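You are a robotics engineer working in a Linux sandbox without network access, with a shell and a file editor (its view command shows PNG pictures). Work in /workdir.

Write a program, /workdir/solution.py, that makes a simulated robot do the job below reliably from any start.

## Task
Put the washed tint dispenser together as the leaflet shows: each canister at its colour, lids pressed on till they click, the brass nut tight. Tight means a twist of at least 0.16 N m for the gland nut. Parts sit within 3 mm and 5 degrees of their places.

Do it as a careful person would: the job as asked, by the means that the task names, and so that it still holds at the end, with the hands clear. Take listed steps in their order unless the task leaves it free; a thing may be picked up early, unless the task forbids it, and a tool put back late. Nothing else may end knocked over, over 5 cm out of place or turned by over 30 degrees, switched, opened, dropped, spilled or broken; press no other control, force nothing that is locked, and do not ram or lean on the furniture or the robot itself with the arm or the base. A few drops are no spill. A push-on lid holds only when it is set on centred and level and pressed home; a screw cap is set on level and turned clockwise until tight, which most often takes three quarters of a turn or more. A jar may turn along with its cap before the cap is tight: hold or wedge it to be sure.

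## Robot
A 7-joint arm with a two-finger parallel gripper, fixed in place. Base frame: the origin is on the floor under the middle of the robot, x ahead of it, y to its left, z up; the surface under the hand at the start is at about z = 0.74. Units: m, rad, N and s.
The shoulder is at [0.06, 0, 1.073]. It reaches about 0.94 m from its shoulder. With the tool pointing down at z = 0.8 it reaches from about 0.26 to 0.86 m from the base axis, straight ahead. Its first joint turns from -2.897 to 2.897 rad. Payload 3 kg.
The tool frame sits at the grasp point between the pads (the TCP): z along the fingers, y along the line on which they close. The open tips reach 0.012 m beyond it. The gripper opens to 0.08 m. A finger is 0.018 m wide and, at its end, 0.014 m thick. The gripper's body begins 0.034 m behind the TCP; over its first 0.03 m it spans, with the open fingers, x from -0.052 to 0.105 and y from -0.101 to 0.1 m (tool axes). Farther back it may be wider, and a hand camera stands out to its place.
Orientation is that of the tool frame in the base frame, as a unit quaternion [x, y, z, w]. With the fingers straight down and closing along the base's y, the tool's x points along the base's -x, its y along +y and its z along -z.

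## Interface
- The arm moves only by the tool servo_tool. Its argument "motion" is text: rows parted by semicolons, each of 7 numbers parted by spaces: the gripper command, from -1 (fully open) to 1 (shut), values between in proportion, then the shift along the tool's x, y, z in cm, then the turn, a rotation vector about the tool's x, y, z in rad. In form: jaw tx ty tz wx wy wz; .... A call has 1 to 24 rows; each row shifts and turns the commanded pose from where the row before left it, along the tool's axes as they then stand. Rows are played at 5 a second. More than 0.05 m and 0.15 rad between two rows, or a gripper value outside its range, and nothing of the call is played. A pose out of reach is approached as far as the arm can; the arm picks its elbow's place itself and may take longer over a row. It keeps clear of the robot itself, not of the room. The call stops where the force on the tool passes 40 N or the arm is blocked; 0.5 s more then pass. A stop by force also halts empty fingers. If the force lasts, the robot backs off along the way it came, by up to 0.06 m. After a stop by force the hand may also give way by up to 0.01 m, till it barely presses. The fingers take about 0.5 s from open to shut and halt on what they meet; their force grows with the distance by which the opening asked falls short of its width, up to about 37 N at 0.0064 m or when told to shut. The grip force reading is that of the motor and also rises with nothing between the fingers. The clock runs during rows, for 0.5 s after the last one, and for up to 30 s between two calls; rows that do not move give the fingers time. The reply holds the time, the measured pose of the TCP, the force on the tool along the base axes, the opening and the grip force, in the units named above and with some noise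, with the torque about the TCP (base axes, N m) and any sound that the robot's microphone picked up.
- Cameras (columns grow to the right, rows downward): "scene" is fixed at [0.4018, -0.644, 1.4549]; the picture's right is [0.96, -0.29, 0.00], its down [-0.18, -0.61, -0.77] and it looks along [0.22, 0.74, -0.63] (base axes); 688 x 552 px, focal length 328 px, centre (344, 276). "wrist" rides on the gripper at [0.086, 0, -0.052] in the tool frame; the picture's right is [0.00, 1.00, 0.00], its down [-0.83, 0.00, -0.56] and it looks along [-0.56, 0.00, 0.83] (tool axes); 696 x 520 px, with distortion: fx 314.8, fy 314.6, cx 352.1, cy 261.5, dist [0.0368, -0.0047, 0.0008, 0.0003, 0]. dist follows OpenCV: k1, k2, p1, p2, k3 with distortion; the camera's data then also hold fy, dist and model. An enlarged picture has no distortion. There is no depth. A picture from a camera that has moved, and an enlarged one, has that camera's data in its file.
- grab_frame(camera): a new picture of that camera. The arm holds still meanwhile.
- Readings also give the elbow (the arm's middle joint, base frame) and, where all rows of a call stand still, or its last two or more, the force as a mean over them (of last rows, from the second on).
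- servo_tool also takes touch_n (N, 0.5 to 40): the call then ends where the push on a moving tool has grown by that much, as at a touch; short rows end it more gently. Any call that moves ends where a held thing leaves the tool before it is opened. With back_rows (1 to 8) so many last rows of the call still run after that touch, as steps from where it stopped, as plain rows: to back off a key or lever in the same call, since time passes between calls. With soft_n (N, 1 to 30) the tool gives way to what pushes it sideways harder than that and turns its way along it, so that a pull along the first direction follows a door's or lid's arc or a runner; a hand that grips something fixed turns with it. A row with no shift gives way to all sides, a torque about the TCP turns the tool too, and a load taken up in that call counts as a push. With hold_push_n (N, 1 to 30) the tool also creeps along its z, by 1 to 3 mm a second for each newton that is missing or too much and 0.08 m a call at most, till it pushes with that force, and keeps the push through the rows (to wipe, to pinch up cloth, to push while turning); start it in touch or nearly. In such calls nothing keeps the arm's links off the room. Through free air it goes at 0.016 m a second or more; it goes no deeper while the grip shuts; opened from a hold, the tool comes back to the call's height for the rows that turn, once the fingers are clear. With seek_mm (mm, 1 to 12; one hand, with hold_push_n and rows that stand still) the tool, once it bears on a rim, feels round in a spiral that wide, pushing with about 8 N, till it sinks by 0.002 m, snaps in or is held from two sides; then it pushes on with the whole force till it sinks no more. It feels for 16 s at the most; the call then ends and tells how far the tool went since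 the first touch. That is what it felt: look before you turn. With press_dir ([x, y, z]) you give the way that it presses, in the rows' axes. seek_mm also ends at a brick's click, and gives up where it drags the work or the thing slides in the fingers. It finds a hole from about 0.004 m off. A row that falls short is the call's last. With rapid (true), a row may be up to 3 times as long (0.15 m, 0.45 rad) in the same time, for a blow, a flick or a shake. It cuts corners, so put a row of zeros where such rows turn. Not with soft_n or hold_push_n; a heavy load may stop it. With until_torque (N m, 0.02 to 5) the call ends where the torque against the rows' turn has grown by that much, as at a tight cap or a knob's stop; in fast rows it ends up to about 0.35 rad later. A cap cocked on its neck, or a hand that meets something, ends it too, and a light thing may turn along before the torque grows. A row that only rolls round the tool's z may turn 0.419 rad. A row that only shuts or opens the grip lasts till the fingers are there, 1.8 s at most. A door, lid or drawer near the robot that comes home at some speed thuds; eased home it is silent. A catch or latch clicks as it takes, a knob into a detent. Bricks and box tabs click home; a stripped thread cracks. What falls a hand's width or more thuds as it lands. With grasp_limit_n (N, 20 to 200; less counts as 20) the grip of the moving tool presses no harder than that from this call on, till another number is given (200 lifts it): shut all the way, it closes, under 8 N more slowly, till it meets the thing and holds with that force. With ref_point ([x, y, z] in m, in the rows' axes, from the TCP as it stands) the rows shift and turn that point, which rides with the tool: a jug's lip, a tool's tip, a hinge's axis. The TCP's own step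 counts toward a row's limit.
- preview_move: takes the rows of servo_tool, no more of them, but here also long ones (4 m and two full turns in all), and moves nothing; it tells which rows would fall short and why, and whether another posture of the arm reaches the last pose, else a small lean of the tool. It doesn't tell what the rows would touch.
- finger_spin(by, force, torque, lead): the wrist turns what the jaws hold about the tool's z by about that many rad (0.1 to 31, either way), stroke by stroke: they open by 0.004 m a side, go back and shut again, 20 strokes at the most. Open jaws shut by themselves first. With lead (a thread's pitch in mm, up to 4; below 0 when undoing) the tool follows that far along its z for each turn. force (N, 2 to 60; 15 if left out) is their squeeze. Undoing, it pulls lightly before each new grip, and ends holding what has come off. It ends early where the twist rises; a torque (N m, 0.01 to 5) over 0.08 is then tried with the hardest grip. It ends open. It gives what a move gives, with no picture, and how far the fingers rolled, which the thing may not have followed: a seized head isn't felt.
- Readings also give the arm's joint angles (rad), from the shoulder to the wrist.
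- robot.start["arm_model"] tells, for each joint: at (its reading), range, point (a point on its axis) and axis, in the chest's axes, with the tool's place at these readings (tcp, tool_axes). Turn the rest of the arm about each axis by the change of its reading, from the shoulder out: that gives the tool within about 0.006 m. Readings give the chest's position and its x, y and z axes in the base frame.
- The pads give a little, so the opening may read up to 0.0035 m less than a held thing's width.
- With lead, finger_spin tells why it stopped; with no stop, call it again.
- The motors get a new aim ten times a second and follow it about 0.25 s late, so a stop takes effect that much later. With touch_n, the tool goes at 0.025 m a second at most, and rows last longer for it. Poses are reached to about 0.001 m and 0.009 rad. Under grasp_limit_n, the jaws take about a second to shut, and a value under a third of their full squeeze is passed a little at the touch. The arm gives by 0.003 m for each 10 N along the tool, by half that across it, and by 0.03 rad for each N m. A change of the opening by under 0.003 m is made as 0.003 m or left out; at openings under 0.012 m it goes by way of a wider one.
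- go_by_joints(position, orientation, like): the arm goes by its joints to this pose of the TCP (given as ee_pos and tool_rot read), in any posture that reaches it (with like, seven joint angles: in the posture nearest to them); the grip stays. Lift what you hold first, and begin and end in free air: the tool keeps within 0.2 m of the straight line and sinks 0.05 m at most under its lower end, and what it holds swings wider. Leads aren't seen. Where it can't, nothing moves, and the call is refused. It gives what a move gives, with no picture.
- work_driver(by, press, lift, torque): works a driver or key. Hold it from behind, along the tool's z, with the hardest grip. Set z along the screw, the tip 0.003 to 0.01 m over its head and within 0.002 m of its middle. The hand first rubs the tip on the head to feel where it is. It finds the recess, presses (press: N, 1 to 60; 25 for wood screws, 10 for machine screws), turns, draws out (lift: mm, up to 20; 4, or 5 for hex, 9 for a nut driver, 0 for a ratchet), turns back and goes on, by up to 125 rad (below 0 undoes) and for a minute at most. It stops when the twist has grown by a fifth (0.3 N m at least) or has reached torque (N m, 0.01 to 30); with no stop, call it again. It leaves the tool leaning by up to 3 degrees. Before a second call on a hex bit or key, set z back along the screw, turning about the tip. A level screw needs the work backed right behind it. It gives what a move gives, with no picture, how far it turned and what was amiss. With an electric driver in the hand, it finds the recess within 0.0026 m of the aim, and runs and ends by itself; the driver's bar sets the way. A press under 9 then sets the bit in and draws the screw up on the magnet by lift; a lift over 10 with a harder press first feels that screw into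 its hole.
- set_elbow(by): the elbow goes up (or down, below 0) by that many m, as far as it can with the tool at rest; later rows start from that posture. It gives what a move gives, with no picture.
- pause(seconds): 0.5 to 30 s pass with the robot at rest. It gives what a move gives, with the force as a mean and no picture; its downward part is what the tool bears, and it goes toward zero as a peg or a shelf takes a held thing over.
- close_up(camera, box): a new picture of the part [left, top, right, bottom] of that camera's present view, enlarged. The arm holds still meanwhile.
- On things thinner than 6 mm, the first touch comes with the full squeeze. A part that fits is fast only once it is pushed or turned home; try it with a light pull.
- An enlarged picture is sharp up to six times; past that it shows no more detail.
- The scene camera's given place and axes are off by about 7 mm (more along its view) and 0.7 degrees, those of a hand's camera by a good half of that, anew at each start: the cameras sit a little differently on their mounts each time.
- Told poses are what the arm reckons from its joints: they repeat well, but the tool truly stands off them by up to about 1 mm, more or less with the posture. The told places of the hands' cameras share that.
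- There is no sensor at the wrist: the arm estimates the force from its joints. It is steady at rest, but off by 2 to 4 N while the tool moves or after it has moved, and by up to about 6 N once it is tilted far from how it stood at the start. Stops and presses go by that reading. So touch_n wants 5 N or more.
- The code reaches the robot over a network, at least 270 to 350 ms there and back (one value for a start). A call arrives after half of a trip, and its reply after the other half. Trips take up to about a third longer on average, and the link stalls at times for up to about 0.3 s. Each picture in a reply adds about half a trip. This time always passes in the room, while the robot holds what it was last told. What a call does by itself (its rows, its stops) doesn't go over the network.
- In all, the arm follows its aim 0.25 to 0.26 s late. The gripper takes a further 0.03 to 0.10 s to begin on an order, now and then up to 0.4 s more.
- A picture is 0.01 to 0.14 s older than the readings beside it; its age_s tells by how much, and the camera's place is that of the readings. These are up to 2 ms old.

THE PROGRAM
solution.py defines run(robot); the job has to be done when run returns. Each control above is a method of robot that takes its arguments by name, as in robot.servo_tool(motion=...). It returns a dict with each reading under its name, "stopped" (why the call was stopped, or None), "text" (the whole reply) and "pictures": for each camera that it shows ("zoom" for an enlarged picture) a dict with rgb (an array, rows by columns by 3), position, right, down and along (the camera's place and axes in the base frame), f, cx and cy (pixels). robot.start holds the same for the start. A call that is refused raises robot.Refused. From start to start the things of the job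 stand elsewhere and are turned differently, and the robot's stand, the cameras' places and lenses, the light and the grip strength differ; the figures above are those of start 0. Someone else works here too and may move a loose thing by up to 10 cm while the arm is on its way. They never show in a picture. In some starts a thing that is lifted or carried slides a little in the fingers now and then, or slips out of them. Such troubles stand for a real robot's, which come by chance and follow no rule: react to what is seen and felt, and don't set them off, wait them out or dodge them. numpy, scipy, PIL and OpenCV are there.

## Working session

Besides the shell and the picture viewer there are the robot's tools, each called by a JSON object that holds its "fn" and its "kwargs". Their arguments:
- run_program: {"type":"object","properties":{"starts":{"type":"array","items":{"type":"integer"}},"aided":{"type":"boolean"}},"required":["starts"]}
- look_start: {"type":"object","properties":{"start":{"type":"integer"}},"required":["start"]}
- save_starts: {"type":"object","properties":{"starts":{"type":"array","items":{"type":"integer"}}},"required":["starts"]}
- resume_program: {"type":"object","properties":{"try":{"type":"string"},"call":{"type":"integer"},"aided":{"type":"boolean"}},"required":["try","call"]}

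Start 0 reads:
time: 0.0
ee_pos: [0.2555, 0.441, 1.0654]
tool_rot: [0.0, 1.0, 0.0, 0.0]
force: [0.0, 0.0, 0.0]
ft_torque: [0.0, 0.0, 0.0]
gripper_width: 0.0801
gripper_force: 0.0
joint angles: [1.148, -0.187, 0.005, 2.297, 0.0, 1.031, 1.154]
elbow: [0.069, 0.0208, 1.399]
chest position: [0.0001, -0.0001, 1.0727]
chest axes: [[1.0, 0.0, 0.0], [0.0, 1.0, 0.0], [0.0, 0.0, 1.0]]
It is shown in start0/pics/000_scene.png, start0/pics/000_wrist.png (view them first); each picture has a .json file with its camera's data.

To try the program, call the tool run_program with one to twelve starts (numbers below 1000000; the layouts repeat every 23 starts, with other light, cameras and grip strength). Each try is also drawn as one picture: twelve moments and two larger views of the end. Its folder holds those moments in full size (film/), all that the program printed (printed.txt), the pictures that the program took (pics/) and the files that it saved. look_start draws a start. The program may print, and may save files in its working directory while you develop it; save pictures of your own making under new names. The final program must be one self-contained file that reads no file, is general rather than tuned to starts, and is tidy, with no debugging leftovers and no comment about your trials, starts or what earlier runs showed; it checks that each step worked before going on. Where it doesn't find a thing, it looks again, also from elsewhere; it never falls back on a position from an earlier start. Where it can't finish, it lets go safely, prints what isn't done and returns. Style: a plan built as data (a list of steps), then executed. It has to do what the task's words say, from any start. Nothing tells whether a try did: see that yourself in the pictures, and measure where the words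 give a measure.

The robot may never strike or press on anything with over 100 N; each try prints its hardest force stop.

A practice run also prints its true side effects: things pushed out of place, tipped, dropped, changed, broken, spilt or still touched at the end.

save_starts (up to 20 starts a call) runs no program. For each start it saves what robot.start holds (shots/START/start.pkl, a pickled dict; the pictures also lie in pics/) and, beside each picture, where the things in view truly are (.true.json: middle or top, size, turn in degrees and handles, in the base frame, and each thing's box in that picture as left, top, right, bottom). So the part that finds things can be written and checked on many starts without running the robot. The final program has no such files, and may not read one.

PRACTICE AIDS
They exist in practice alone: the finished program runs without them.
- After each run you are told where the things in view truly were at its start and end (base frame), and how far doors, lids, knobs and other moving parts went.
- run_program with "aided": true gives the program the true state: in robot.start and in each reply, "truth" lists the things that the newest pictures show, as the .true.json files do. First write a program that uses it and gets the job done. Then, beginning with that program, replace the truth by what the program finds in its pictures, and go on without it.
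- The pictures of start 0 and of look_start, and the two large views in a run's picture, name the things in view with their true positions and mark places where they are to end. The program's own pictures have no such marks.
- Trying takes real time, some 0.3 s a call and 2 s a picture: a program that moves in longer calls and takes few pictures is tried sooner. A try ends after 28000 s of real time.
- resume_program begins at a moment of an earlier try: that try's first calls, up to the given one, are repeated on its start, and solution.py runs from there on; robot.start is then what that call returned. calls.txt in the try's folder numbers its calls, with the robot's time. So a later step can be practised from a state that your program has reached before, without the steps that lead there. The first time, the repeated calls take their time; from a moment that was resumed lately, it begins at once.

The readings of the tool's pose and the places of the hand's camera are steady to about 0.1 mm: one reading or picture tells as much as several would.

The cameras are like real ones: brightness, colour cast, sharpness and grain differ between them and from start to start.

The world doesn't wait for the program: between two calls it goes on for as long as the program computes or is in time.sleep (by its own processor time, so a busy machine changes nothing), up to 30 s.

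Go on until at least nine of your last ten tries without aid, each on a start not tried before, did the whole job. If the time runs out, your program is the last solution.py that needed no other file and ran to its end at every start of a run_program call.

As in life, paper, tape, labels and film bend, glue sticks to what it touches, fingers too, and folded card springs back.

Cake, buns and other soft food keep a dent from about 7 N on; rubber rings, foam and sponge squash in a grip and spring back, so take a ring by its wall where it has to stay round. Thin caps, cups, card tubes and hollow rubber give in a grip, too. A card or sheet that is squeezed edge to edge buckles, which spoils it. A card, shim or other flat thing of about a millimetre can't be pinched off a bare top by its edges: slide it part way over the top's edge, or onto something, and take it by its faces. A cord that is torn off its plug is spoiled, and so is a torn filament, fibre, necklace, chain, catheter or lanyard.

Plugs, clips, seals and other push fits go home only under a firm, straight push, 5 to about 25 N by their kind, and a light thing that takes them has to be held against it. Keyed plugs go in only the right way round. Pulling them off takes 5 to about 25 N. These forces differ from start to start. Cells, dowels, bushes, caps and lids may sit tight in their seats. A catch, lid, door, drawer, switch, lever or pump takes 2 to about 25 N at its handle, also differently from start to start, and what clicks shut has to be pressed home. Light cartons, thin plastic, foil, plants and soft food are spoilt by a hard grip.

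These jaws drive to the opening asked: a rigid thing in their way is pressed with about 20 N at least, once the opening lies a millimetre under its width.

```bash
cd /workdir; ls -laR . | head -50; cat start0/pics/*.json; nproc; free -g; python3 -c "import cv2, numpy, scipy; print(cv2.__version__, numpy.__version__, scipy.__version__)"; pip list 2>/dev/null
```

```text
.:
total 16
drwxr-xr-x  4 agent agent 4096 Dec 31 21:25 .
drwxr-xr-x 22 root  root  4096 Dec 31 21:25 ..
drwxr-xr-x  2 agent agent 4096 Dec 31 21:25 pics
drwxr-xr-x  3 agent agent 4096 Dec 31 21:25 start0

./pics:
total 8
drwxr-xr-x 2 agent agent 4096 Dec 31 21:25 .
drwxr-xr-x 4 agent agent 4096 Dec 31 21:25 ..

./start0:
total 12
drwxr-xr-x 3 agent agent 4096 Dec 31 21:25 .
drwxr-xr-x 4 agent agent 4096 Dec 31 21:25 ..
drwxr-xr-x 2 agent agent 4096 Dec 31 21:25 pics

./start0/pics:
total 1100
drwxr-xr-x 2 agent agent   4096 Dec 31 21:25 .
drwxr-xr-x 3 agent agent   4096 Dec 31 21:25 ..
-rw-r--r-- 1 agent agent    198 Jan  1  1970 000_scene.json
-rw-r--r-- 1 agent agent 569172 Jan  1  1970 000_scene.png
-rw-r--r-- 1 agent agent    272 Jan  1  1970 000_wrist.json
-rw-r--r-- 1 agent agent 539197 Jan  1  1970 000_wrist.png
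{"position": [0.4018, -0.644, 1.4549], "right": [0.9573, -0.2892, 0.0], "down": [-0.1834, -0.6072, -0.7731], "along": [0.2236, 0.7401, -0.6343], "f": 327.9, "cx": 344.0, "cy": 276.0, "age_s": 0.094}{"position": [0.1696, 0.4409, 1.1176], "right": [0.0006, 1.0, -0.0014], "down": [0.827, 0.0002, 0.5622], "along": [0.5622, -0.0014, -0.827], "f": 314.8, "cx": 352.1, "cy": 261.5, "fy": 314.6, "dist": [0.0368, -0.0047, 0.0008, 0.0003, 0], "model": "radial", "age_s": 0.017}2
               total        used        free      shared  buff/cache   available
Mem:               3           0           3           0           0           3
Swap:              0           0           0
4.12.0 2.3.5 1.16.1
```

View /workdir/start0/pics/000_scene.png

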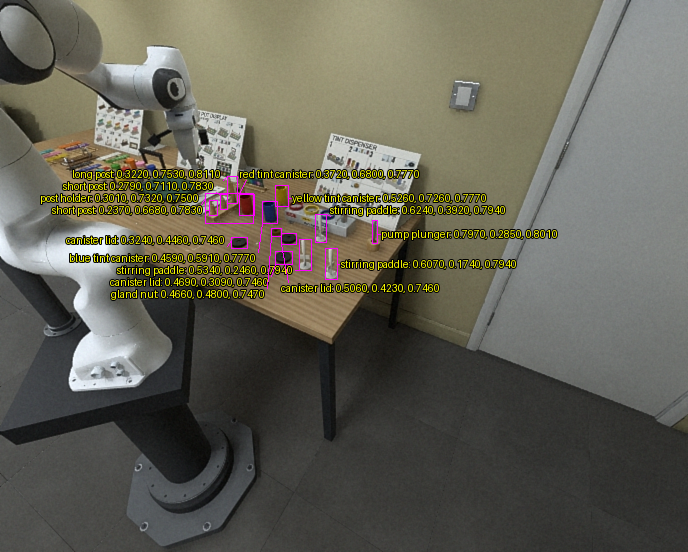

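View /workdir/start0/pics/000_wrist.png

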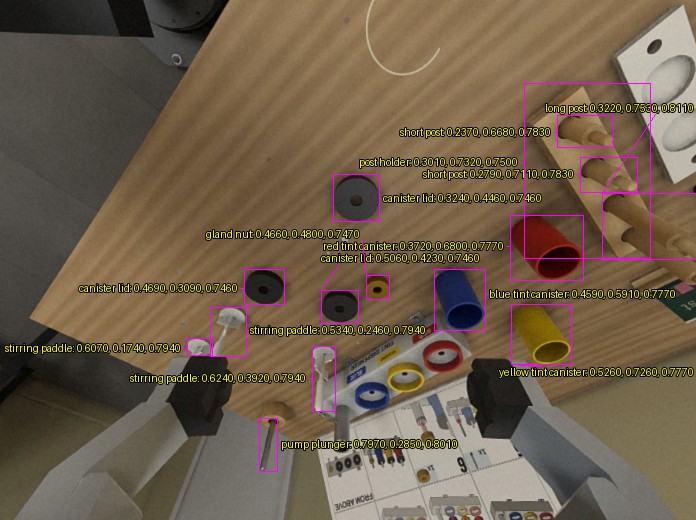

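{"fn": "save_starts", "kwargs": {"starts": [0,1,2,3,4,5,6,7,8,9,10,11,12,13,14,15,16,17,18,19]}}

```text
shots/0: start.pkl, pics/000_scene.true.json, pics/000_wrist.true.json
shots/1: start.pkl, pics/000_scene.true.json, pics/000_wrist.true.json
shots/2: start.pkl, pics/000_scene.true.json, pics/000_wrist.true.json
shots/3: start.pkl, pics/000_scene.true.json, pics/000_wrist.true.json
shots/4: start.pkl, pics/000_scene.true.json, pics/000_wrist.true.json
shots/5: start.pkl, pics/000_scene.true.json, pics/000_wrist.true.json
shots/6: start.pkl, pics/000_scene.true.json, pics/000_wrist.true.json
shots/7: start.pkl, pics/000_scene.true.json, pics/000_wrist.true.json
shots/8: start.pkl, pics/000_scene.true.json, pics/000_wrist.true.json
shots/9: start.pkl, pics/000_scene.true.json, pics/000_wrist.true.json
shots/10: start.pkl, pics/000_scene.true.json, pics/000_wrist.true.json
shots/11: start.pkl, pics/000_scene.true.json, pics/000_wrist.true.json
shots/12: start.pkl, pics/000_scene.true.json, pics/000_wrist.true.json
shots/13: start.pkl, pics/000_scene.true.json, pics/000_wrist.true.json
shots/14: start.pkl, pics/000_scene.true.json, pics/000_wrist.true.json
shots/15: start.pkl, pics/000_scene.true.json, pics/000_wrist.true.json
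shots/16: start.pkl, pics/000_scene.true.json, pics/000_wrist.true.json
shots/17: start.pkl, pics/000_scene.true.json, pics/000_wrist.true.json
shots/18: start.pkl, pics/000_scene.true.json, pics/000_wrist.true.json
shots/19: start.pkl, pics/000_scene.true.json, pics/000_wrist.true.json
```

{"fn": "look_start", "kwargs": {"start": 1}}

```text
time: 0.0
ee_pos: [0.24, -0.3062, 1.0772]
tool_rot: [0.0, 1.0, -0.001, 0.0]
force: [0.0, 0.0, 0.0]
ft_torque: [0.0, 0.0, 0.0]
gripper_width: 0.0799
gripper_force: 0.2
joint angles: [-0.984, -0.614, -0.051, 2.639, -0.031, 1.114, -1.012]
elbow: [-0.007, 0.093, 1.3789]
chest position: [0.0, -0.0002, 1.073]
chest axes: [[1.0, 0.0, 0.0], [0.0, 1.0, 0.0], [0.0, 0.0, 1.0]]
pictures: runs/002_start1/pics/000_scene.png, runs/002_start1/pics/000_wrist.png
```

```bash
cd /workdir; ls -R shots/0 runs; cat shots/0/pics/000_scene.true.json; echo; cat shots/0/pics/000_wrist.true.json; echo; python3 -c "
import pickle
d=pickle.load(open('shots/0/start.pkl','rb'))
for k,v in d.items():
    if k=='pictures':
        for c,p in v.items(): print(c,{a:(b if a!='rgb' else b.shape) for a,b in p.items()})
    else: print(k,repr(v))
"
```

```text
runs:
002_start1

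runs/002_start1:
pics

runs/002_start1/pics:
000_scene.json
000_scene.png
000_wrist.json
000_wrist.png

shots/0:
pics
start.pkl

shots/0/pics:
000_scene.json
000_scene.png
000_scene.true.json
000_wrist.json
000_wrist.png
000_wrist.true.json
{"time_s": 0.0, "things": [{"name": "red tint canister", "centre": [0.372, 0.68, 0.777], "size": [0.05, 0.05, 0.075], "yaw": -136.0, "tilt": 0, "foot_top_z": [0.74, 0.815], "box": [239, 194, 254, 215]}, {"name": "stirring paddle", "centre": [0.534, 0.246, 0.794], "size": [0.042, 0.042, 0.108], "yaw": -114.0, "tilt": 0, "foot_top_z": [0.74, 0.848], "box": [299, 239, 311, 270]}, {"name": "yellow tint canister", "centre": [0.526, 0.726, 0.777], "size": [0.05, 0.05, 0.075], "yaw": -59.0, "tilt": 0, "foot_top_z": [0.74, 0.815], "box": [275, 185, 288, 206]}, {"name": "stirring paddle", "centre": [0.607, 0.174, 0.794], "size": [0.042, 0.042, 0.108], "yaw": 129.0, "tilt": 0, "foot_top_z": [0.74, 0.848], "box": [325, 248, 337, 279]}, {"name": "blue tint canister", "centre": [0.459, 0.591, 0.777], "size": [0.05, 0.05, 0.075], "yaw": -51.0, "tilt": 0, "foot_top_z": [0.74, 0.815], "box": [262, 201, 277, 223]}, {"name": "stirring paddle", "centre": [0.624, 0.392, 0.794], "size": [0.042, 0.042, 0.108], "yaw": 119.0, "tilt": 0, "foot_top_z": [0.74, 0.848], "box": [315, 214, 326, 242]}, {"name": "pump plunger", "centre": [0.797, 0.285, 0.801], "size": [0.018, 0.018, 0.112], "yaw": -48.0, "tilt": 0, "foot_top_z": [0.745, 0.857], "box": [372, 220, 377, 243]}, {"name": "canister lid", "centre": [0.324, 0.446, 0.746], "size": [0.057, 0.057, 0.013], "yaw": -103.0, "tilt": 0, "foot_top_z": [0.74, 0.753], "box": [231, 237, 247, 248]}, {"name": "canister lid", "centre": [0.469, 0.309, 0.746], "size": [0.057, 0.057, 0.013], "yaw": 113.0, "tilt": 0, "foot_top_z":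 [0.74, 0.753], "box": [275, 251, 292, 264]}, {"name": "canister lid", "centre": [0.506, 0.423, 0.746], "size": [0.057, 0.057, 0.013], "yaw": 40.0, "tilt": 0, "foot_top_z": [0.74, 0.753], "box": [281, 233, 296, 244]}, {"name": "gland nut", "centre": [0.466, 0.48, 0.747], "size": [0.036, 0.036, 0.014], "yaw": -33.0, "tilt": 0, "foot_top_z": [0.74, 0.754], "box": [271, 228, 281, 236]}, {"name": "short post", "centre": [0.237, 0.668, 0.783], "size": [0.02, 0.02, 0.077], "yaw": -45.0, "tilt": 0, "foot_top_z": [0.745, 0.822], "box": [209, 200, 217, 215]}, {"name": "short post", "centre": [0.279, 0.711, 0.783], "size": [0.02, 0.02, 0.077], "yaw": -45.0, "tilt": 0, "foot_top_z": [0.745, 0.822], "box": [220, 194, 227, 209]}, {"name": "long post", "centre": [0.322, 0.753, 0.811], "size": [0.02, 0.02, 0.132], "yaw": -45.0, "tilt": 0, "foot_top_z": [0.745, 0.877], "box": [227, 176, 237, 203]}, {"name": "post holder", "centre": [0.301, 0.732, 0.75], "size": [0.05, 0.236, 0.021], "yaw": -45.0, "tilt": 0, "foot_top_z": [0.74, 0.761], "box": [205, 193, 253, 223]}]}
{"time_s": 0.0, "things": [{"name": "red tint canister", "centre": [0.372, 0.68, 0.777], "size": [0.05, 0.05, 0.075], "yaw": -136.0, "tilt": 0, "foot_top_z": [0.74, 0.815], "box": [510, 215, 583, 280]}, {"name": "stirring paddle", "centre": [0.534, 0.246, 0.794], "size": [0.042, 0.042, 0.108], "yaw": -114.0, "tilt": 0, "foot_top_z": [0.74, 0.848], "box": [210, 307, 246, 356]}, {"name": "yellow tint canister", "centre": [0.526, 0.726, 0.777], "size": [0.05, 0.05, 0.075], "yaw": -59.0, "tilt": 0, "foot_top_z": [0.74, 0.815], "box": [511, 304, 571, 364]}, {"name": "stirring paddle", "centre": [0.607, 0.174, 0.794], "size": [0.042, 0.042, 0.108], "yaw": 129.0, "tilt": 0, "foot_top_z": [0.74, 0.848], "box": [187, 338, 212, 355]},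 {"name": "blue tint canister", "centre": [0.459, 0.591, 0.777], "size": [0.05, 0.05, 0.075], "yaw": -51.0, "tilt": 0, "foot_top_z": [0.74, 0.815], "box": [434, 269, 485, 330]}, {"name": "stirring paddle", "centre": [0.624, 0.392, 0.794], "size": [0.042, 0.042, 0.108], "yaw": 119.0, "tilt": 0, "foot_top_z": [0.74, 0.848], "box": [312, 346, 335, 411]}, {"name": "pump plunger", "centre": [0.797, 0.285, 0.801], "size": [0.018, 0.018, 0.112], "yaw": -48.0, "tilt": 0, "foot_top_z": [0.745, 0.857], "box": [259, 418, 277, 471]}, {"name": "canister lid", "centre": [0.324, 0.446, 0.746], "size": [0.057, 0.057, 0.013], "yaw": -103.0, "tilt": 0, "foot_top_z": [0.74, 0.753], "box": [333, 174, 379, 221]}, {"name": "canister lid", "centre": [0.469, 0.309, 0.746], "size": [0.057, 0.057, 0.013], "yaw": 113.0, "tilt": 0, "foot_top_z": [0.74, 0.753], "box": [244, 269, 284, 304]}, {"name": "canister lid", "centre": [0.506, 0.423, 0.746], "size": [0.057, 0.057, 0.013], "yaw": 40.0, "tilt": 0, "foot_top_z": [0.74, 0.753], "box": [321, 290, 358, 323]}, {"name": "gland nut", "centre": [0.466, 0.48, 0.747], "size": [0.036, 0.036, 0.014], "yaw": -33.0, "tilt": 0, "foot_top_z": [0.74, 0.754], "box": [366, 275, 389, 299]}, {"name": "short post", "centre": [0.237, 0.668, 0.783], "size": [0.02, 0.02, 0.077], "yaw": -45.0, "tilt": 0, "foot_top_z": [0.745, 0.822], "box": [557, 115, 613, 147]}, {"name": "short post", "centre": [0.279, 0.711, 0.783], "size": [0.02, 0.02, 0.077], "yaw": -45.0, "tilt": 0, "foot_top_z": [0.745, 0.822], "box": [580, 157, 637, 192]}, {"name": "long post", "centre": [0.322, 0.753, 0.811], "size": [0.02, 0.02, 0.132], "yaw": -45.0, "tilt": 0, "foot_top_z": [0.745, 0.877], "box": [602, 193, 709, 259]}, {"name": "post holder", "centre": [0.301, 0.732, 0.75], "size": [0.05, 0.236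, 0.021], "yaw": -45.0, "tilt": 0, "foot_top_z": [0.74, 0.761], "box": [524, 83, 650, 258]}]}
stopped None
text 'time: 0.0\nee_pos: [0.2555, 0.441, 1.0654]\ntool_rot: [0.0, 1.0, 0.0, 0.0]\nforce: [0.0, 0.0, 0.0]\nft_torque: [0.0, 0.0, 0.0]\ngripper_width: 0.0801\ngripper_force: 0.0\njoint angles: [1.148, -0.187, 0.005, 2.297, 0.0, 1.031, 1.154]\nelbow: [0.069, 0.0208, 1.399]\nchest position: [0.0001, -0.0001, 1.0727]\nchest axes: [[1.0, 0.0, 0.0], [0.0, 1.0, 0.0], [0.0, 0.0, 1.0]]'
time 0.0
ee_pos [0.2555, 0.441, 1.0654]
tool_rot [0.0, 1.0, 0.0, 0.0]
force [0.0, 0.0, 0.0]
ft_torque [0.0, 0.0, 0.0]
gripper_width 0.0801
gripper_force 0.0
joint angles [1.148, -0.187, 0.005, 2.297, 0.0, 1.031, 1.154]
elbow [0.069, 0.0208, 1.399]
chest position [0.0001, -0.0001, 1.0727]
chest axes [[1.0, 0.0, 0.0], [0.0, 1.0, 0.0], [0.0, 0.0, 1.0]]
scene {'position': array([ 0.4018, -0.644 ,  1.4549]), 'right': array([ 0.9573, -0.2892,  0.    ]), 'down': array([-0.1834, -0.6072, -0.7731]), 'along': array([ 0.2236,  0.7401, -0.6343]), 'f': 327.9, 'cx': 344.0, 'cy': 276.0, 'age_s': 0.094, 'rgb': (552, 688, 3)}
wrist {'position': array([0.1696, 0.4409, 1.1176]), 'right': array([ 6.0e-04,  1.0e+00, -1.4e-03]), 'down': array([8.270e-01, 2.000e-04, 5.622e-01]), 'along': array([ 0.5622, -0.0014, -0.827 ]), 'f': 314.8, 'cx': 352.1, 'cy': 261.5, 'fy': 314.6, 'dist': array([ 0.0368, -0.0047,  0.0008,  0.0003,  0.    ]), 'model': 'radial', 'age_s': 0.017, 'rgb': (520, 696, 3)}
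arm_model {'at': [1.1486, -0.18623, 0.00489, 2.2965, 0.00052, 1.03079, 1.15331], 'range': [[-2.86234, 2.86234], [-1.72788, 1.72788], [-2.86234, 2.86234], [0.10472, 3.03687], [-2.86234, 2.86234], [-0.57596, 3.12414], [-3.64774, 2.07694]], 'point': [[0.06, 0.0, 0.0], [0.06, 0.0, 0.0], [0.036, -0.0533, 0.3105], [0.0689, 0.0208, 0.3258], [0.2197, 0.3606, 0.1993], [0.2197, 0.3606, 0.1993], [0.2555, 0.4411, 0.0923]], 'axis': [[0.0, 0.0, 1.0], [-0.9122, 0.4097, 0.0], [-0.0758, -0.1688, 0.9827], [-0.9142, 0.4054, -0.0009], [0.3482, 0.7841, -0.5138], [-0.914, 0.4056, -0.0004], [0.0006, 0.0002, -1.0]], 'slides': [False, False, False, False, False, False, False], 'tcp': [0.2555, 0.4411, -0.0077], 'tool_axes': [[-1.0, 0.0002, -0.0006], [0.0002, 1.0, 0.0002], [0.0006, 0.0002, -1.0]]}
```

View /workdir/runs/002_start1/pics/000_scene.png

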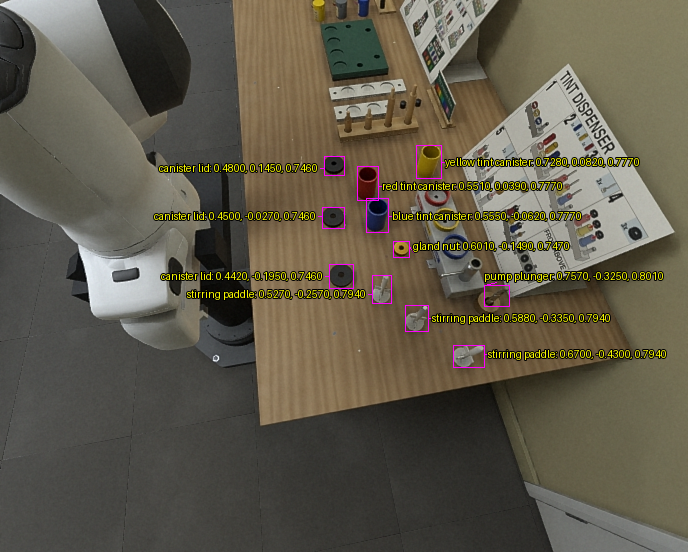

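View /workdir/runs/002_start1/pics/000_wrist.png

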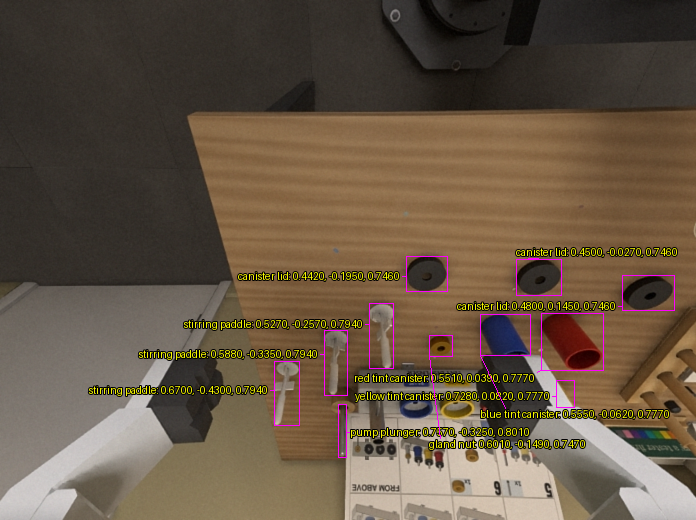

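{"fn": "save_starts", "kwargs": {"starts": [20,21,22]}}

```text
shots/20: start.pkl, pics/000_scene.true.json, pics/000_wrist.true.json
shots/21: start.pkl, pics/000_scene.true.json, pics/000_wrist.true.json
shots/22: start.pkl, pics/000_scene.true.json, pics/000_wrist.true.json
```

```bash
cd /workdir; ls; python3 -c "
import cv2, numpy as np
for cam in ['scene','wrist']:
  for k in range(2):
    ims=[]
    for s in range(12*k,12*k+12):
        s=min(s,22)
        im=cv2.imread(f'shots/{s}/pics/000_{cam}.png'); im=cv2.resize(im,(520,400),interpolation=cv2.INTER_AREA)
        cv2.putText(im,str(s),(5,25),0,0.9,(0,255,255),2); ims.append(im)
    cv2.imwrite(f'pics/m_{cam}{k}.png',np.vstack([np.hstack(ims[i*4:i*4+4]) for i in range(3)]))
import json,pickle
for s in range(23):
    d=pickle.load(open(f'shots/{s}/start.pkl','rb'))
    print(s,d['ee_pos'],d['chest position'],d['pictures']['scene']['position'],d['pictures']['scene']['f'],d['pictures']['scene']['rgb'].shape,d['pictures']['wrist']['f'],d['pictures']['wrist']['rgb'].shape)
    seen={}
    for cam in ['scene','wrist']:
        for t in json.load(open(f'shots/{s}/pics/000_{cam}.true.json'))['things']:
            seen[(t['name'],tuple(t['centre']))]=t
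    print('   ',' | '.join(f'{k[0][:10]} {k[1][0]:.2f},{k[1][1]:.2f},{k[1][2]:.3f}' for k in sorted(seen) if 'post' not in k[0]))
"
```

```text
pics
runs
shots
start0
0 [0.2555, 0.441, 1.0654] [0.0001, -0.0001, 1.0727] [ 0.4018 -0.644   1.4549] 327.9 (552, 688, 3) 314.8 (520, 696, 3)
    blue tint  0.46,0.59,0.777 | canister l 0.32,0.45,0.746 | canister l 0.47,0.31,0.746 | canister l 0.51,0.42,0.746 | gland nut 0.47,0.48,0.747 | pump plung 0.80,0.28,0.801 | red tint c 0.37,0.68,0.777 | stirring p 0.53,0.25,0.794 | stirring p 0.61,0.17,0.794 | stirring p 0.62,0.39,0.794 | yellow tin 0.53,0.73,0.777
1 [0.24, -0.3062, 1.0772] [0.0, -0.0002, 1.073] [ 0.4005 -0.4967  1.4532] 321.4 (552, 688, 3) 314.8 (520, 696, 3)
    blue tint  0.56,-0.06,0.777 | canister l 0.44,-0.20,0.746 | canister l 0.45,-0.03,0.746 | canister l 0.48,0.14,0.746 | gland nut 0.60,-0.15,0.747 | pump plung 0.76,-0.33,0.801 | red tint c 0.55,0.04,0.777 | stirring p 0.53,-0.26,0.794 | stirring p 0.59,-0.34,0.794 | stirring p 0.67,-0.43,0.794 | yellow tin 0.73,0.08,0.777
2 [0.1275, 0.5128, 1.0445] [0.0003, 0.0, 1.073] [0.3982 0.4988 1.4518] 301.6 (552, 688, 3) 314.8 (520, 696, 3)
    blue tint  0.41,0.52,0.777 | canister l 0.30,0.44,0.746 | canister l 0.36,0.29,0.746 | canister l 0.54,0.45,0.746 | gland nut 0.51,0.35,0.747 | pump plung 0.69,0.29,0.801 | red tint c 0.40,0.73,0.777 | short shel 0.18,0.74,0.745 | stirring p 0.55,0.12,0.794 | stirring p 0.63,0.35,0.794 | stirring p 0.77,0.35,0.794 | yellow tin 0.35,0.60,0.777
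3 [0.4296, 0.2991, 1.1088] [-0.0, 0.0001, 1.0729] [0.2247 0.6463 1.2941] 297.8 (552, 688, 3) 314.8 (520, 696, 3)
    blue tint  0.48,0.51,0.777 | canister l 0.29,0.43,0.746 | canister l 0.40,0.31,0.746 | canister l 0.51,0.41,0.746 | gland nut 0.62,0.44,0.747 | plunger ho 0.69,0.31,0.755 | pump plung 0.69,0.31,0.801 | red tint c 0.41,0.62,0.777 | stirring p 0.54,0.32,0.794 | stirring p 0.65,0.21,0.794 | stirring p 0.88,0.36,0.794 | yellow tin 0.52,0.65,0.777
4 [0.2036, 0.3981, 1.0536] [0.0001, -0.0001, 1.0731] [0.054  0.6494 1.4536] 340.6 (552, 688, 3) 314.8 (520, 696, 3)
    blue tint  0.40,0.63,0.777 | canister l 0.18,0.52,0.746 | canister l 0.30,0.39,0.746 | canister l 0.35,0.56,0.746 | gland nut 0.51,0.47,0.747 | pump plung 0.62,0.23,0.801 | red tint c 0.28,0.66,0.777 | stirring p 0.52,0.22,0.794 | stirring p 0.52,0.38,0.794 | stirring p 0.74,0.30,0.794 | yellow tin 0.48,0.70,0.777
5 [0.418, -0.0724, 1.0759] [-0.0, -0.0, 1.0732] [ 0.3993 -0.4964  1.4527] 275.0 (552, 688, 3) 314.8 (520, 696, 3)
    blue tint  0.71,-0.03,0.777 | canister l 0.51,0.02,0.746 | canister l 0.52,-0.11,0.746 | canister l 0.67,-0.16,0.746 | gland nut 0.56,-0.26,0.747 | pump plung 0.84,-0.39,0.801 | red tint c 0.69,0.12,0.777 | stirring p 0.58,-0.19,0.794 | stirring p 0.65,-0.33,0.794 | stirring p 0.72,-0.28,0.794 | yellow tin 0.84,0.02,0.777
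6 [0.4439, -0.1954, 1.0482] [0.0001, -0.0001, 1.073] [ 0.0554 -0.6455  1.2965] 336.4 (552, 688, 3) 314.8 (520, 696, 3)
    blue tint  0.60,0.05,0.777 | canister l 0.44,-0.07,0.746 | canister l 0.45,0.10,0.746 | canister l 0.61,-0.09,0.746 | gland nut 0.47,-0.22,0.747 | plunger ho 0.64,-0.37,0.755 | pump plung 0.64,-0.37,0.801 | red tint c 0.64,0.16,0.777 | stirring p 0.54,-0.27,0.794 | stirring p 0.56,-0.45,0.794 | stirring p 0.74,-0.33,0.794 | yellow tin 0.73,0.04,0.777
7 [0.3948, -0.2442, 1.0623] [0.0, 0.0002, 1.073] [0.0556 0.4969 1.4555] 334.8 (552, 688, 3) 314.8 (520, 696, 3)
    blue tint  0.74,0.06,0.777 | canister l 0.49,0.06,0.746 | canister l 0.58,-0.01,0.746 | canister l 0.59,0.09,0.746 | gland nut 0.58,-0.20,0.747 | plunger ho 0.62,-0.28,0.755 | pump plung 0.62,-0.28,0.801 | red tint c 0.67,0.18,0.777 | stirring p 0.49,-0.40,0.794 | stirring p 0.51,-0.24,0.794 | stirring p 0.62,-0.36,0.794 | yellow tin 0.81,0.14,0.777
8 [0.3999, 0.0617, 1.1319] [0.0, -0.0001, 1.0729] [0.225  0.4966 1.2951] 275.6 (552, 688, 3) 314.8 (520, 696, 3)
    blue tint  0.58,0.50,0.777 | canister l 0.39,0.44,0.746 | canister l 0.52,0.41,0.746 | canister l 0.60,0.32,0.746 | gland nut 0.69,0.36,0.747 | pump plung 0.71,0.17,0.801 | red tint c 0.51,0.58,0.777 | stirring p 0.50,0.29,0.794 | stirring p 0.64,0.13,0.794 | stirring p 0.86,0.04,0.794 | yellow tin 0.63,0.66,0.777
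9 [0.4349, 0.2972, 1.0949] [-0.0, 0.0, 1.0732] [0.225  0.498  1.2945] 298.4 (552, 688, 3) 314.8 (520, 696, 3)
    blue tint  0.49,0.55,0.777 | canister l 0.34,0.44,0.746 | canister l 0.44,0.41,0.746 | canister l 0.56,0.35,0.746 | gland nut 0.66,0.30,0.747 | pump plung 0.78,0.32,0.801 | red tint c 0.55,0.71,0.777 | stirring p 0.60,0.24,0.794 | stirring p 0.60,0.43,0.794 | stirring p 0.82,0.22,0.794 | yellow tin 0.47,0.66,0.777
10 [0.1409, 0.4728, 1.082] [-0.0001, -0.0, 1.0731] [0.3987 0.5003 1.4525] 238.1 (552, 688, 3) 314.8 (520, 696, 3)
    blue tint  0.38,0.59,0.777 | canister l 0.25,0.46,0.746 | canister l 0.32,0.66,0.746 | canister l 0.42,0.50,0.746 | gland nut 0.50,0.33,0.747 | pump plung 0.75,0.40,0.801 | red tint c 0.30,0.53,0.777 | stirring p 0.43,0.25,0.794 | stirring p 0.58,0.26,0.794 | stirring p 0.70,0.27,0.794 | yellow tin 0.44,0.66,0.777
11 [0.4508, 0.0203, 1.0571] [0.0003, -0.0001, 1.0729] [0.221  0.4958 1.4537] 230.6 (552, 688, 3) 314.8 (520, 696, 3)
    blue tint  0.45,0.45,0.777 | canister l 0.31,0.56,0.746 | canister l 0.41,0.52,0.746 | canister l 0.42,0.35,0.746 | gland nut 0.47,0.23,0.747 | pump plung 0.82,0.25,0.801 | red tint c 0.38,0.61,0.777 | stirring p 0.59,0.31,0.794 | stirring p 0.61,0.16,0.794 | stirring p 0.66,0.05,0.794 | yellow tin 0.51,0.72,0.777
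12 [0.3622, 0.301, 1.1096] [0.0001, 0.0003, 1.073] [0.3991 0.4983 1.4526] 298.9 (552, 688, 3) 314.8 (520, 696, 3)
    blue tint  0.48,0.42,0.777 | canister l 0.30,0.38,0.746 | canister l 0.42,0.31,0.746 | canister l 0.57,0.36,0.746 | gland nut 0.59,0.26,0.747 | pump plung 0.74,0.19,0.801 | red tint c 0.41,0.56,0.777 | stirring p 0.46,0.21,0.794 | stirring p 0.60,0.17,0.794 | stirring p 0.70,0.11,0.794 | yellow tin 0.50,0.67,0.777
13 [0.397, 0.1042, 1.106] [-0.0, -0.0001, 1.0731] [0.0504 0.6448 1.4544] 269.4 (552, 688, 3) 314.8 (520, 696, 3)
    blue tint  0.76,0.07,0.777 | canister l 0.64,0.13,0.746 | canister l 0.72,0.25,0.746 | canister l 0.74,0.16,0.746 | gland nut 0.48,0.09,0.747 | leaflet 0.51,-0.22,0.873 | plunger ho 0.44,0.16,0.755 | pump plung 0.44,0.16,0.801 | red tint c 0.82,-0.03,0.777 | stirring p 0.32,0.01,0.794 | stirring p 0.41,0.05,0.794 | stirring p 0.43,0.30,0.794 | yellow tin 0.81,-0.19,0.777
14 [0.2167, -0.3075, 1.0781] [0.0001, -0.0, 1.0731] [ 0.3989 -0.4964  1.4534] 307.1 (552, 688, 3) 314.8 (520, 696, 3)
    blue tint  0.58,-0.01,0.777 | canister l 0.47,-0.17,0.746 | canister l 0.55,-0.23,0.746 | canister l 0.62,0.09,0.746 | gland nut 0.44,-0.26,0.747 | pump plung 0.61,-0.31,0.801 | red tint c 0.73,0.10,0.777 | stirring p 0.46,-0.42,0.794 | stirring p 0.50,0.01,0.794 | stirring p 0.62,-0.44,0.794 | yellow tin 0.72,0.01,0.777
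15 [0.4112, 0.1237, 1.0959] [0.0001, -0.0, 1.073] [0.0558 0.497  1.2956] 312.7 (552, 688, 3) 314.8 (520, 696, 3)
    blue tint  0.60,0.01,0.777 | canister l 0.51,-0.16,0.746 | canister l 0.54,0.10,0.746 | canister l 0.56,-0.07,0.746 | gland nut 0.54,-0.30,0.747 | pump plung 0.70,-0.43,0.801 | red tint c 0.70,0.11,0.777 | stirring p 0.40,-0.23,0.794 | stirring p 0.62,-0.18,0.794 | stirring p 0.65,-0.32,0.794 | yellow tin 0.71,0.03,0.777
16 [0.4306, 0.223, 1.0695] [0.0002, 0.0001, 1.073] [ 0.0562 -0.645   1.4588] 257.7 (552, 688, 3) 314.8 (520, 696, 3)
    blue tint  0.79,0.34,0.777 | canister l 0.51,0.17,0.746 | canister l 0.67,0.31,0.746 | canister l 0.68,0.18,0.746 | gland nut 0.74,0.04,0.747 | pump plung 0.85,-0.09,0.801 | red tint c 0.74,0.43,0.777 | stirring p 0.58,-0.08,0.794 | stirring p 0.77,-0.12,0.794 | stirring p 0.88,0.16,0.794 | yellow tin 0.82,0.43,0.777
17 [0.265, -0.2057, 1.1116] [0.0001, -0.0, 1.0727] [0.2253 0.4956 1.4556] 260.4 (552, 688, 3) 314.8 (520, 696, 3)
    blue tint  0.63,0.09,0.777 | canister l 0.70,0.17,0.746 | canister l 0.78,0.29,0.746 | canister l 0.84,0.06,0.746 | gland nut 0.49,0.14,0.747 | leaflet 0.45,-0.19,0.873 | light swit 0.15,-0.33,1.193 | plunger ho 0.33,0.04,0.755 | pump plung 0.33,0.04,0.801 | red tint c 0.77,-0.05,0.777 | stirring p 0.43,0.08,0.794 | stirring p 0.50,0.23,0.794 | stirring p 0.53,0.07,0.794 | yellow tin 0.83,-0.15,0.777
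18 [0.4298, -0.0943, 1.1007] [0.0, 0.0001, 1.0727] [0.4003 0.4946 1.4545] 332.1 (552, 688, 3) 314.8 (520, 696, 3)
    blue tint  0.69,0.05,0.777 | canister l 0.52,0.16,0.746 | canister l 0.54,0.04,0.746 | canister l 0.61,-0.07,0.746 | gland nut 0.62,-0.34,0.747 | pump plung 0.72,-0.40,0.801 | red tint c 0.63,0.14,0.777 | stirring p 0.43,-0.19,0.794 | stirring p 0.48,-0.09,0.794 | stirring p 0.49,-0.45,0.794 | yellow tin 0.73,0.12,0.777
19 [0.4838, -0.0352, 1.048] [-0.0001, -0.0, 1.073] [ 0.4043 -0.4976  1.4541] 319.4 (552, 688, 3) 314.8 (520, 696, 3)
    blue tint  0.76,0.06,0.777 | canister l 0.40,-0.03,0.746 | canister l 0.45,0.15,0.746 | canister l 0.56,0.03,0.746 | gland nut 0.56,-0.08,0.747 | pump plung 0.73,-0.39,0.801 | red tint c 0.66,0.11,0.777 | stirring p 0.45,-0.32,0.794 | stirring p 0.52,-0.18,0.794 | stirring p 0.59,-0.17,0.794 | yellow tin 0.89,0.14,0.777
20 [0.3544, -0.3308, 1.0785] [-0.0001, 0.0001, 1.073] [0.4021 0.4935 1.2962] 356.5 (552, 688, 3) 314.8 (520, 696, 3)
    blue tint  0.67,-0.01,0.777 | canister l 0.49,0.04,0.746 | canister l 0.54,-0.12,0.746 | canister l 0.58,-0.02,0.746 | gland nut 0.51,-0.38,0.747 | plunger ho 0.57,-0.34,0.755 | pump plung 0.57,-0.34,0.801 | red tint c 0.63,0.08,0.777 | stirring p 0.39,-0.34,0.794 | stirring p 0.58,-0.43,0.794 | stirring p 0.60,-0.20,0.794 | yellow tin 0.81,0.01,0.777
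21 [0.4543, 0.2898, 1.1356] [-0.0001, -0.0001, 1.073] [0.0562 0.5006 1.2954] 268.1 (552, 688, 3) 314.8 (520, 696, 3)
    blue tint  0.40,0.57,0.777 | canister l 0.24,0.53,0.746 | canister l 0.37,0.45,0.746 | canister l 0.52,0.40,0.746 | gland nut 0.56,0.30,0.747 | pump plung 0.72,0.31,0.801 | red tint c 0.30,0.60,0.777 | stirring p 0.32,0.36,0.794 | stirring p 0.57,0.22,0.794 | stirring p 0.61,0.11,0.794 | yellow tin 0.45,0.72,0.777
22 [0.487, -0.197, 1.0463] [-0.0001, -0.0, 1.0731] [0.4001 0.4944 1.4547] 297.1 (552, 688, 3) 314.8 (520, 696, 3)
    blue tint  0.76,0.10,0.777 | canister l 0.54,0.12,0.746 | canister l 0.57,0.22,0.746 | canister l 0.86,0.19,0.746 | gland nut 0.45,0.16,0.747 | leaflet 0.49,-0.23,0.873 | light swit 0.15,-0.33,1.193 | plunger ho 0.44,0.08,0.755 | pump plung 0.44,0.08,0.801 | red tint c 0.84,0.07,0.777 | stirring p 0.37,0.24,0.794 | stirring p 0.38,-0.06,0.794 | stirring p 0.49,0.27,0.794 | yellow tin 0.79,-0.18,0.777
```

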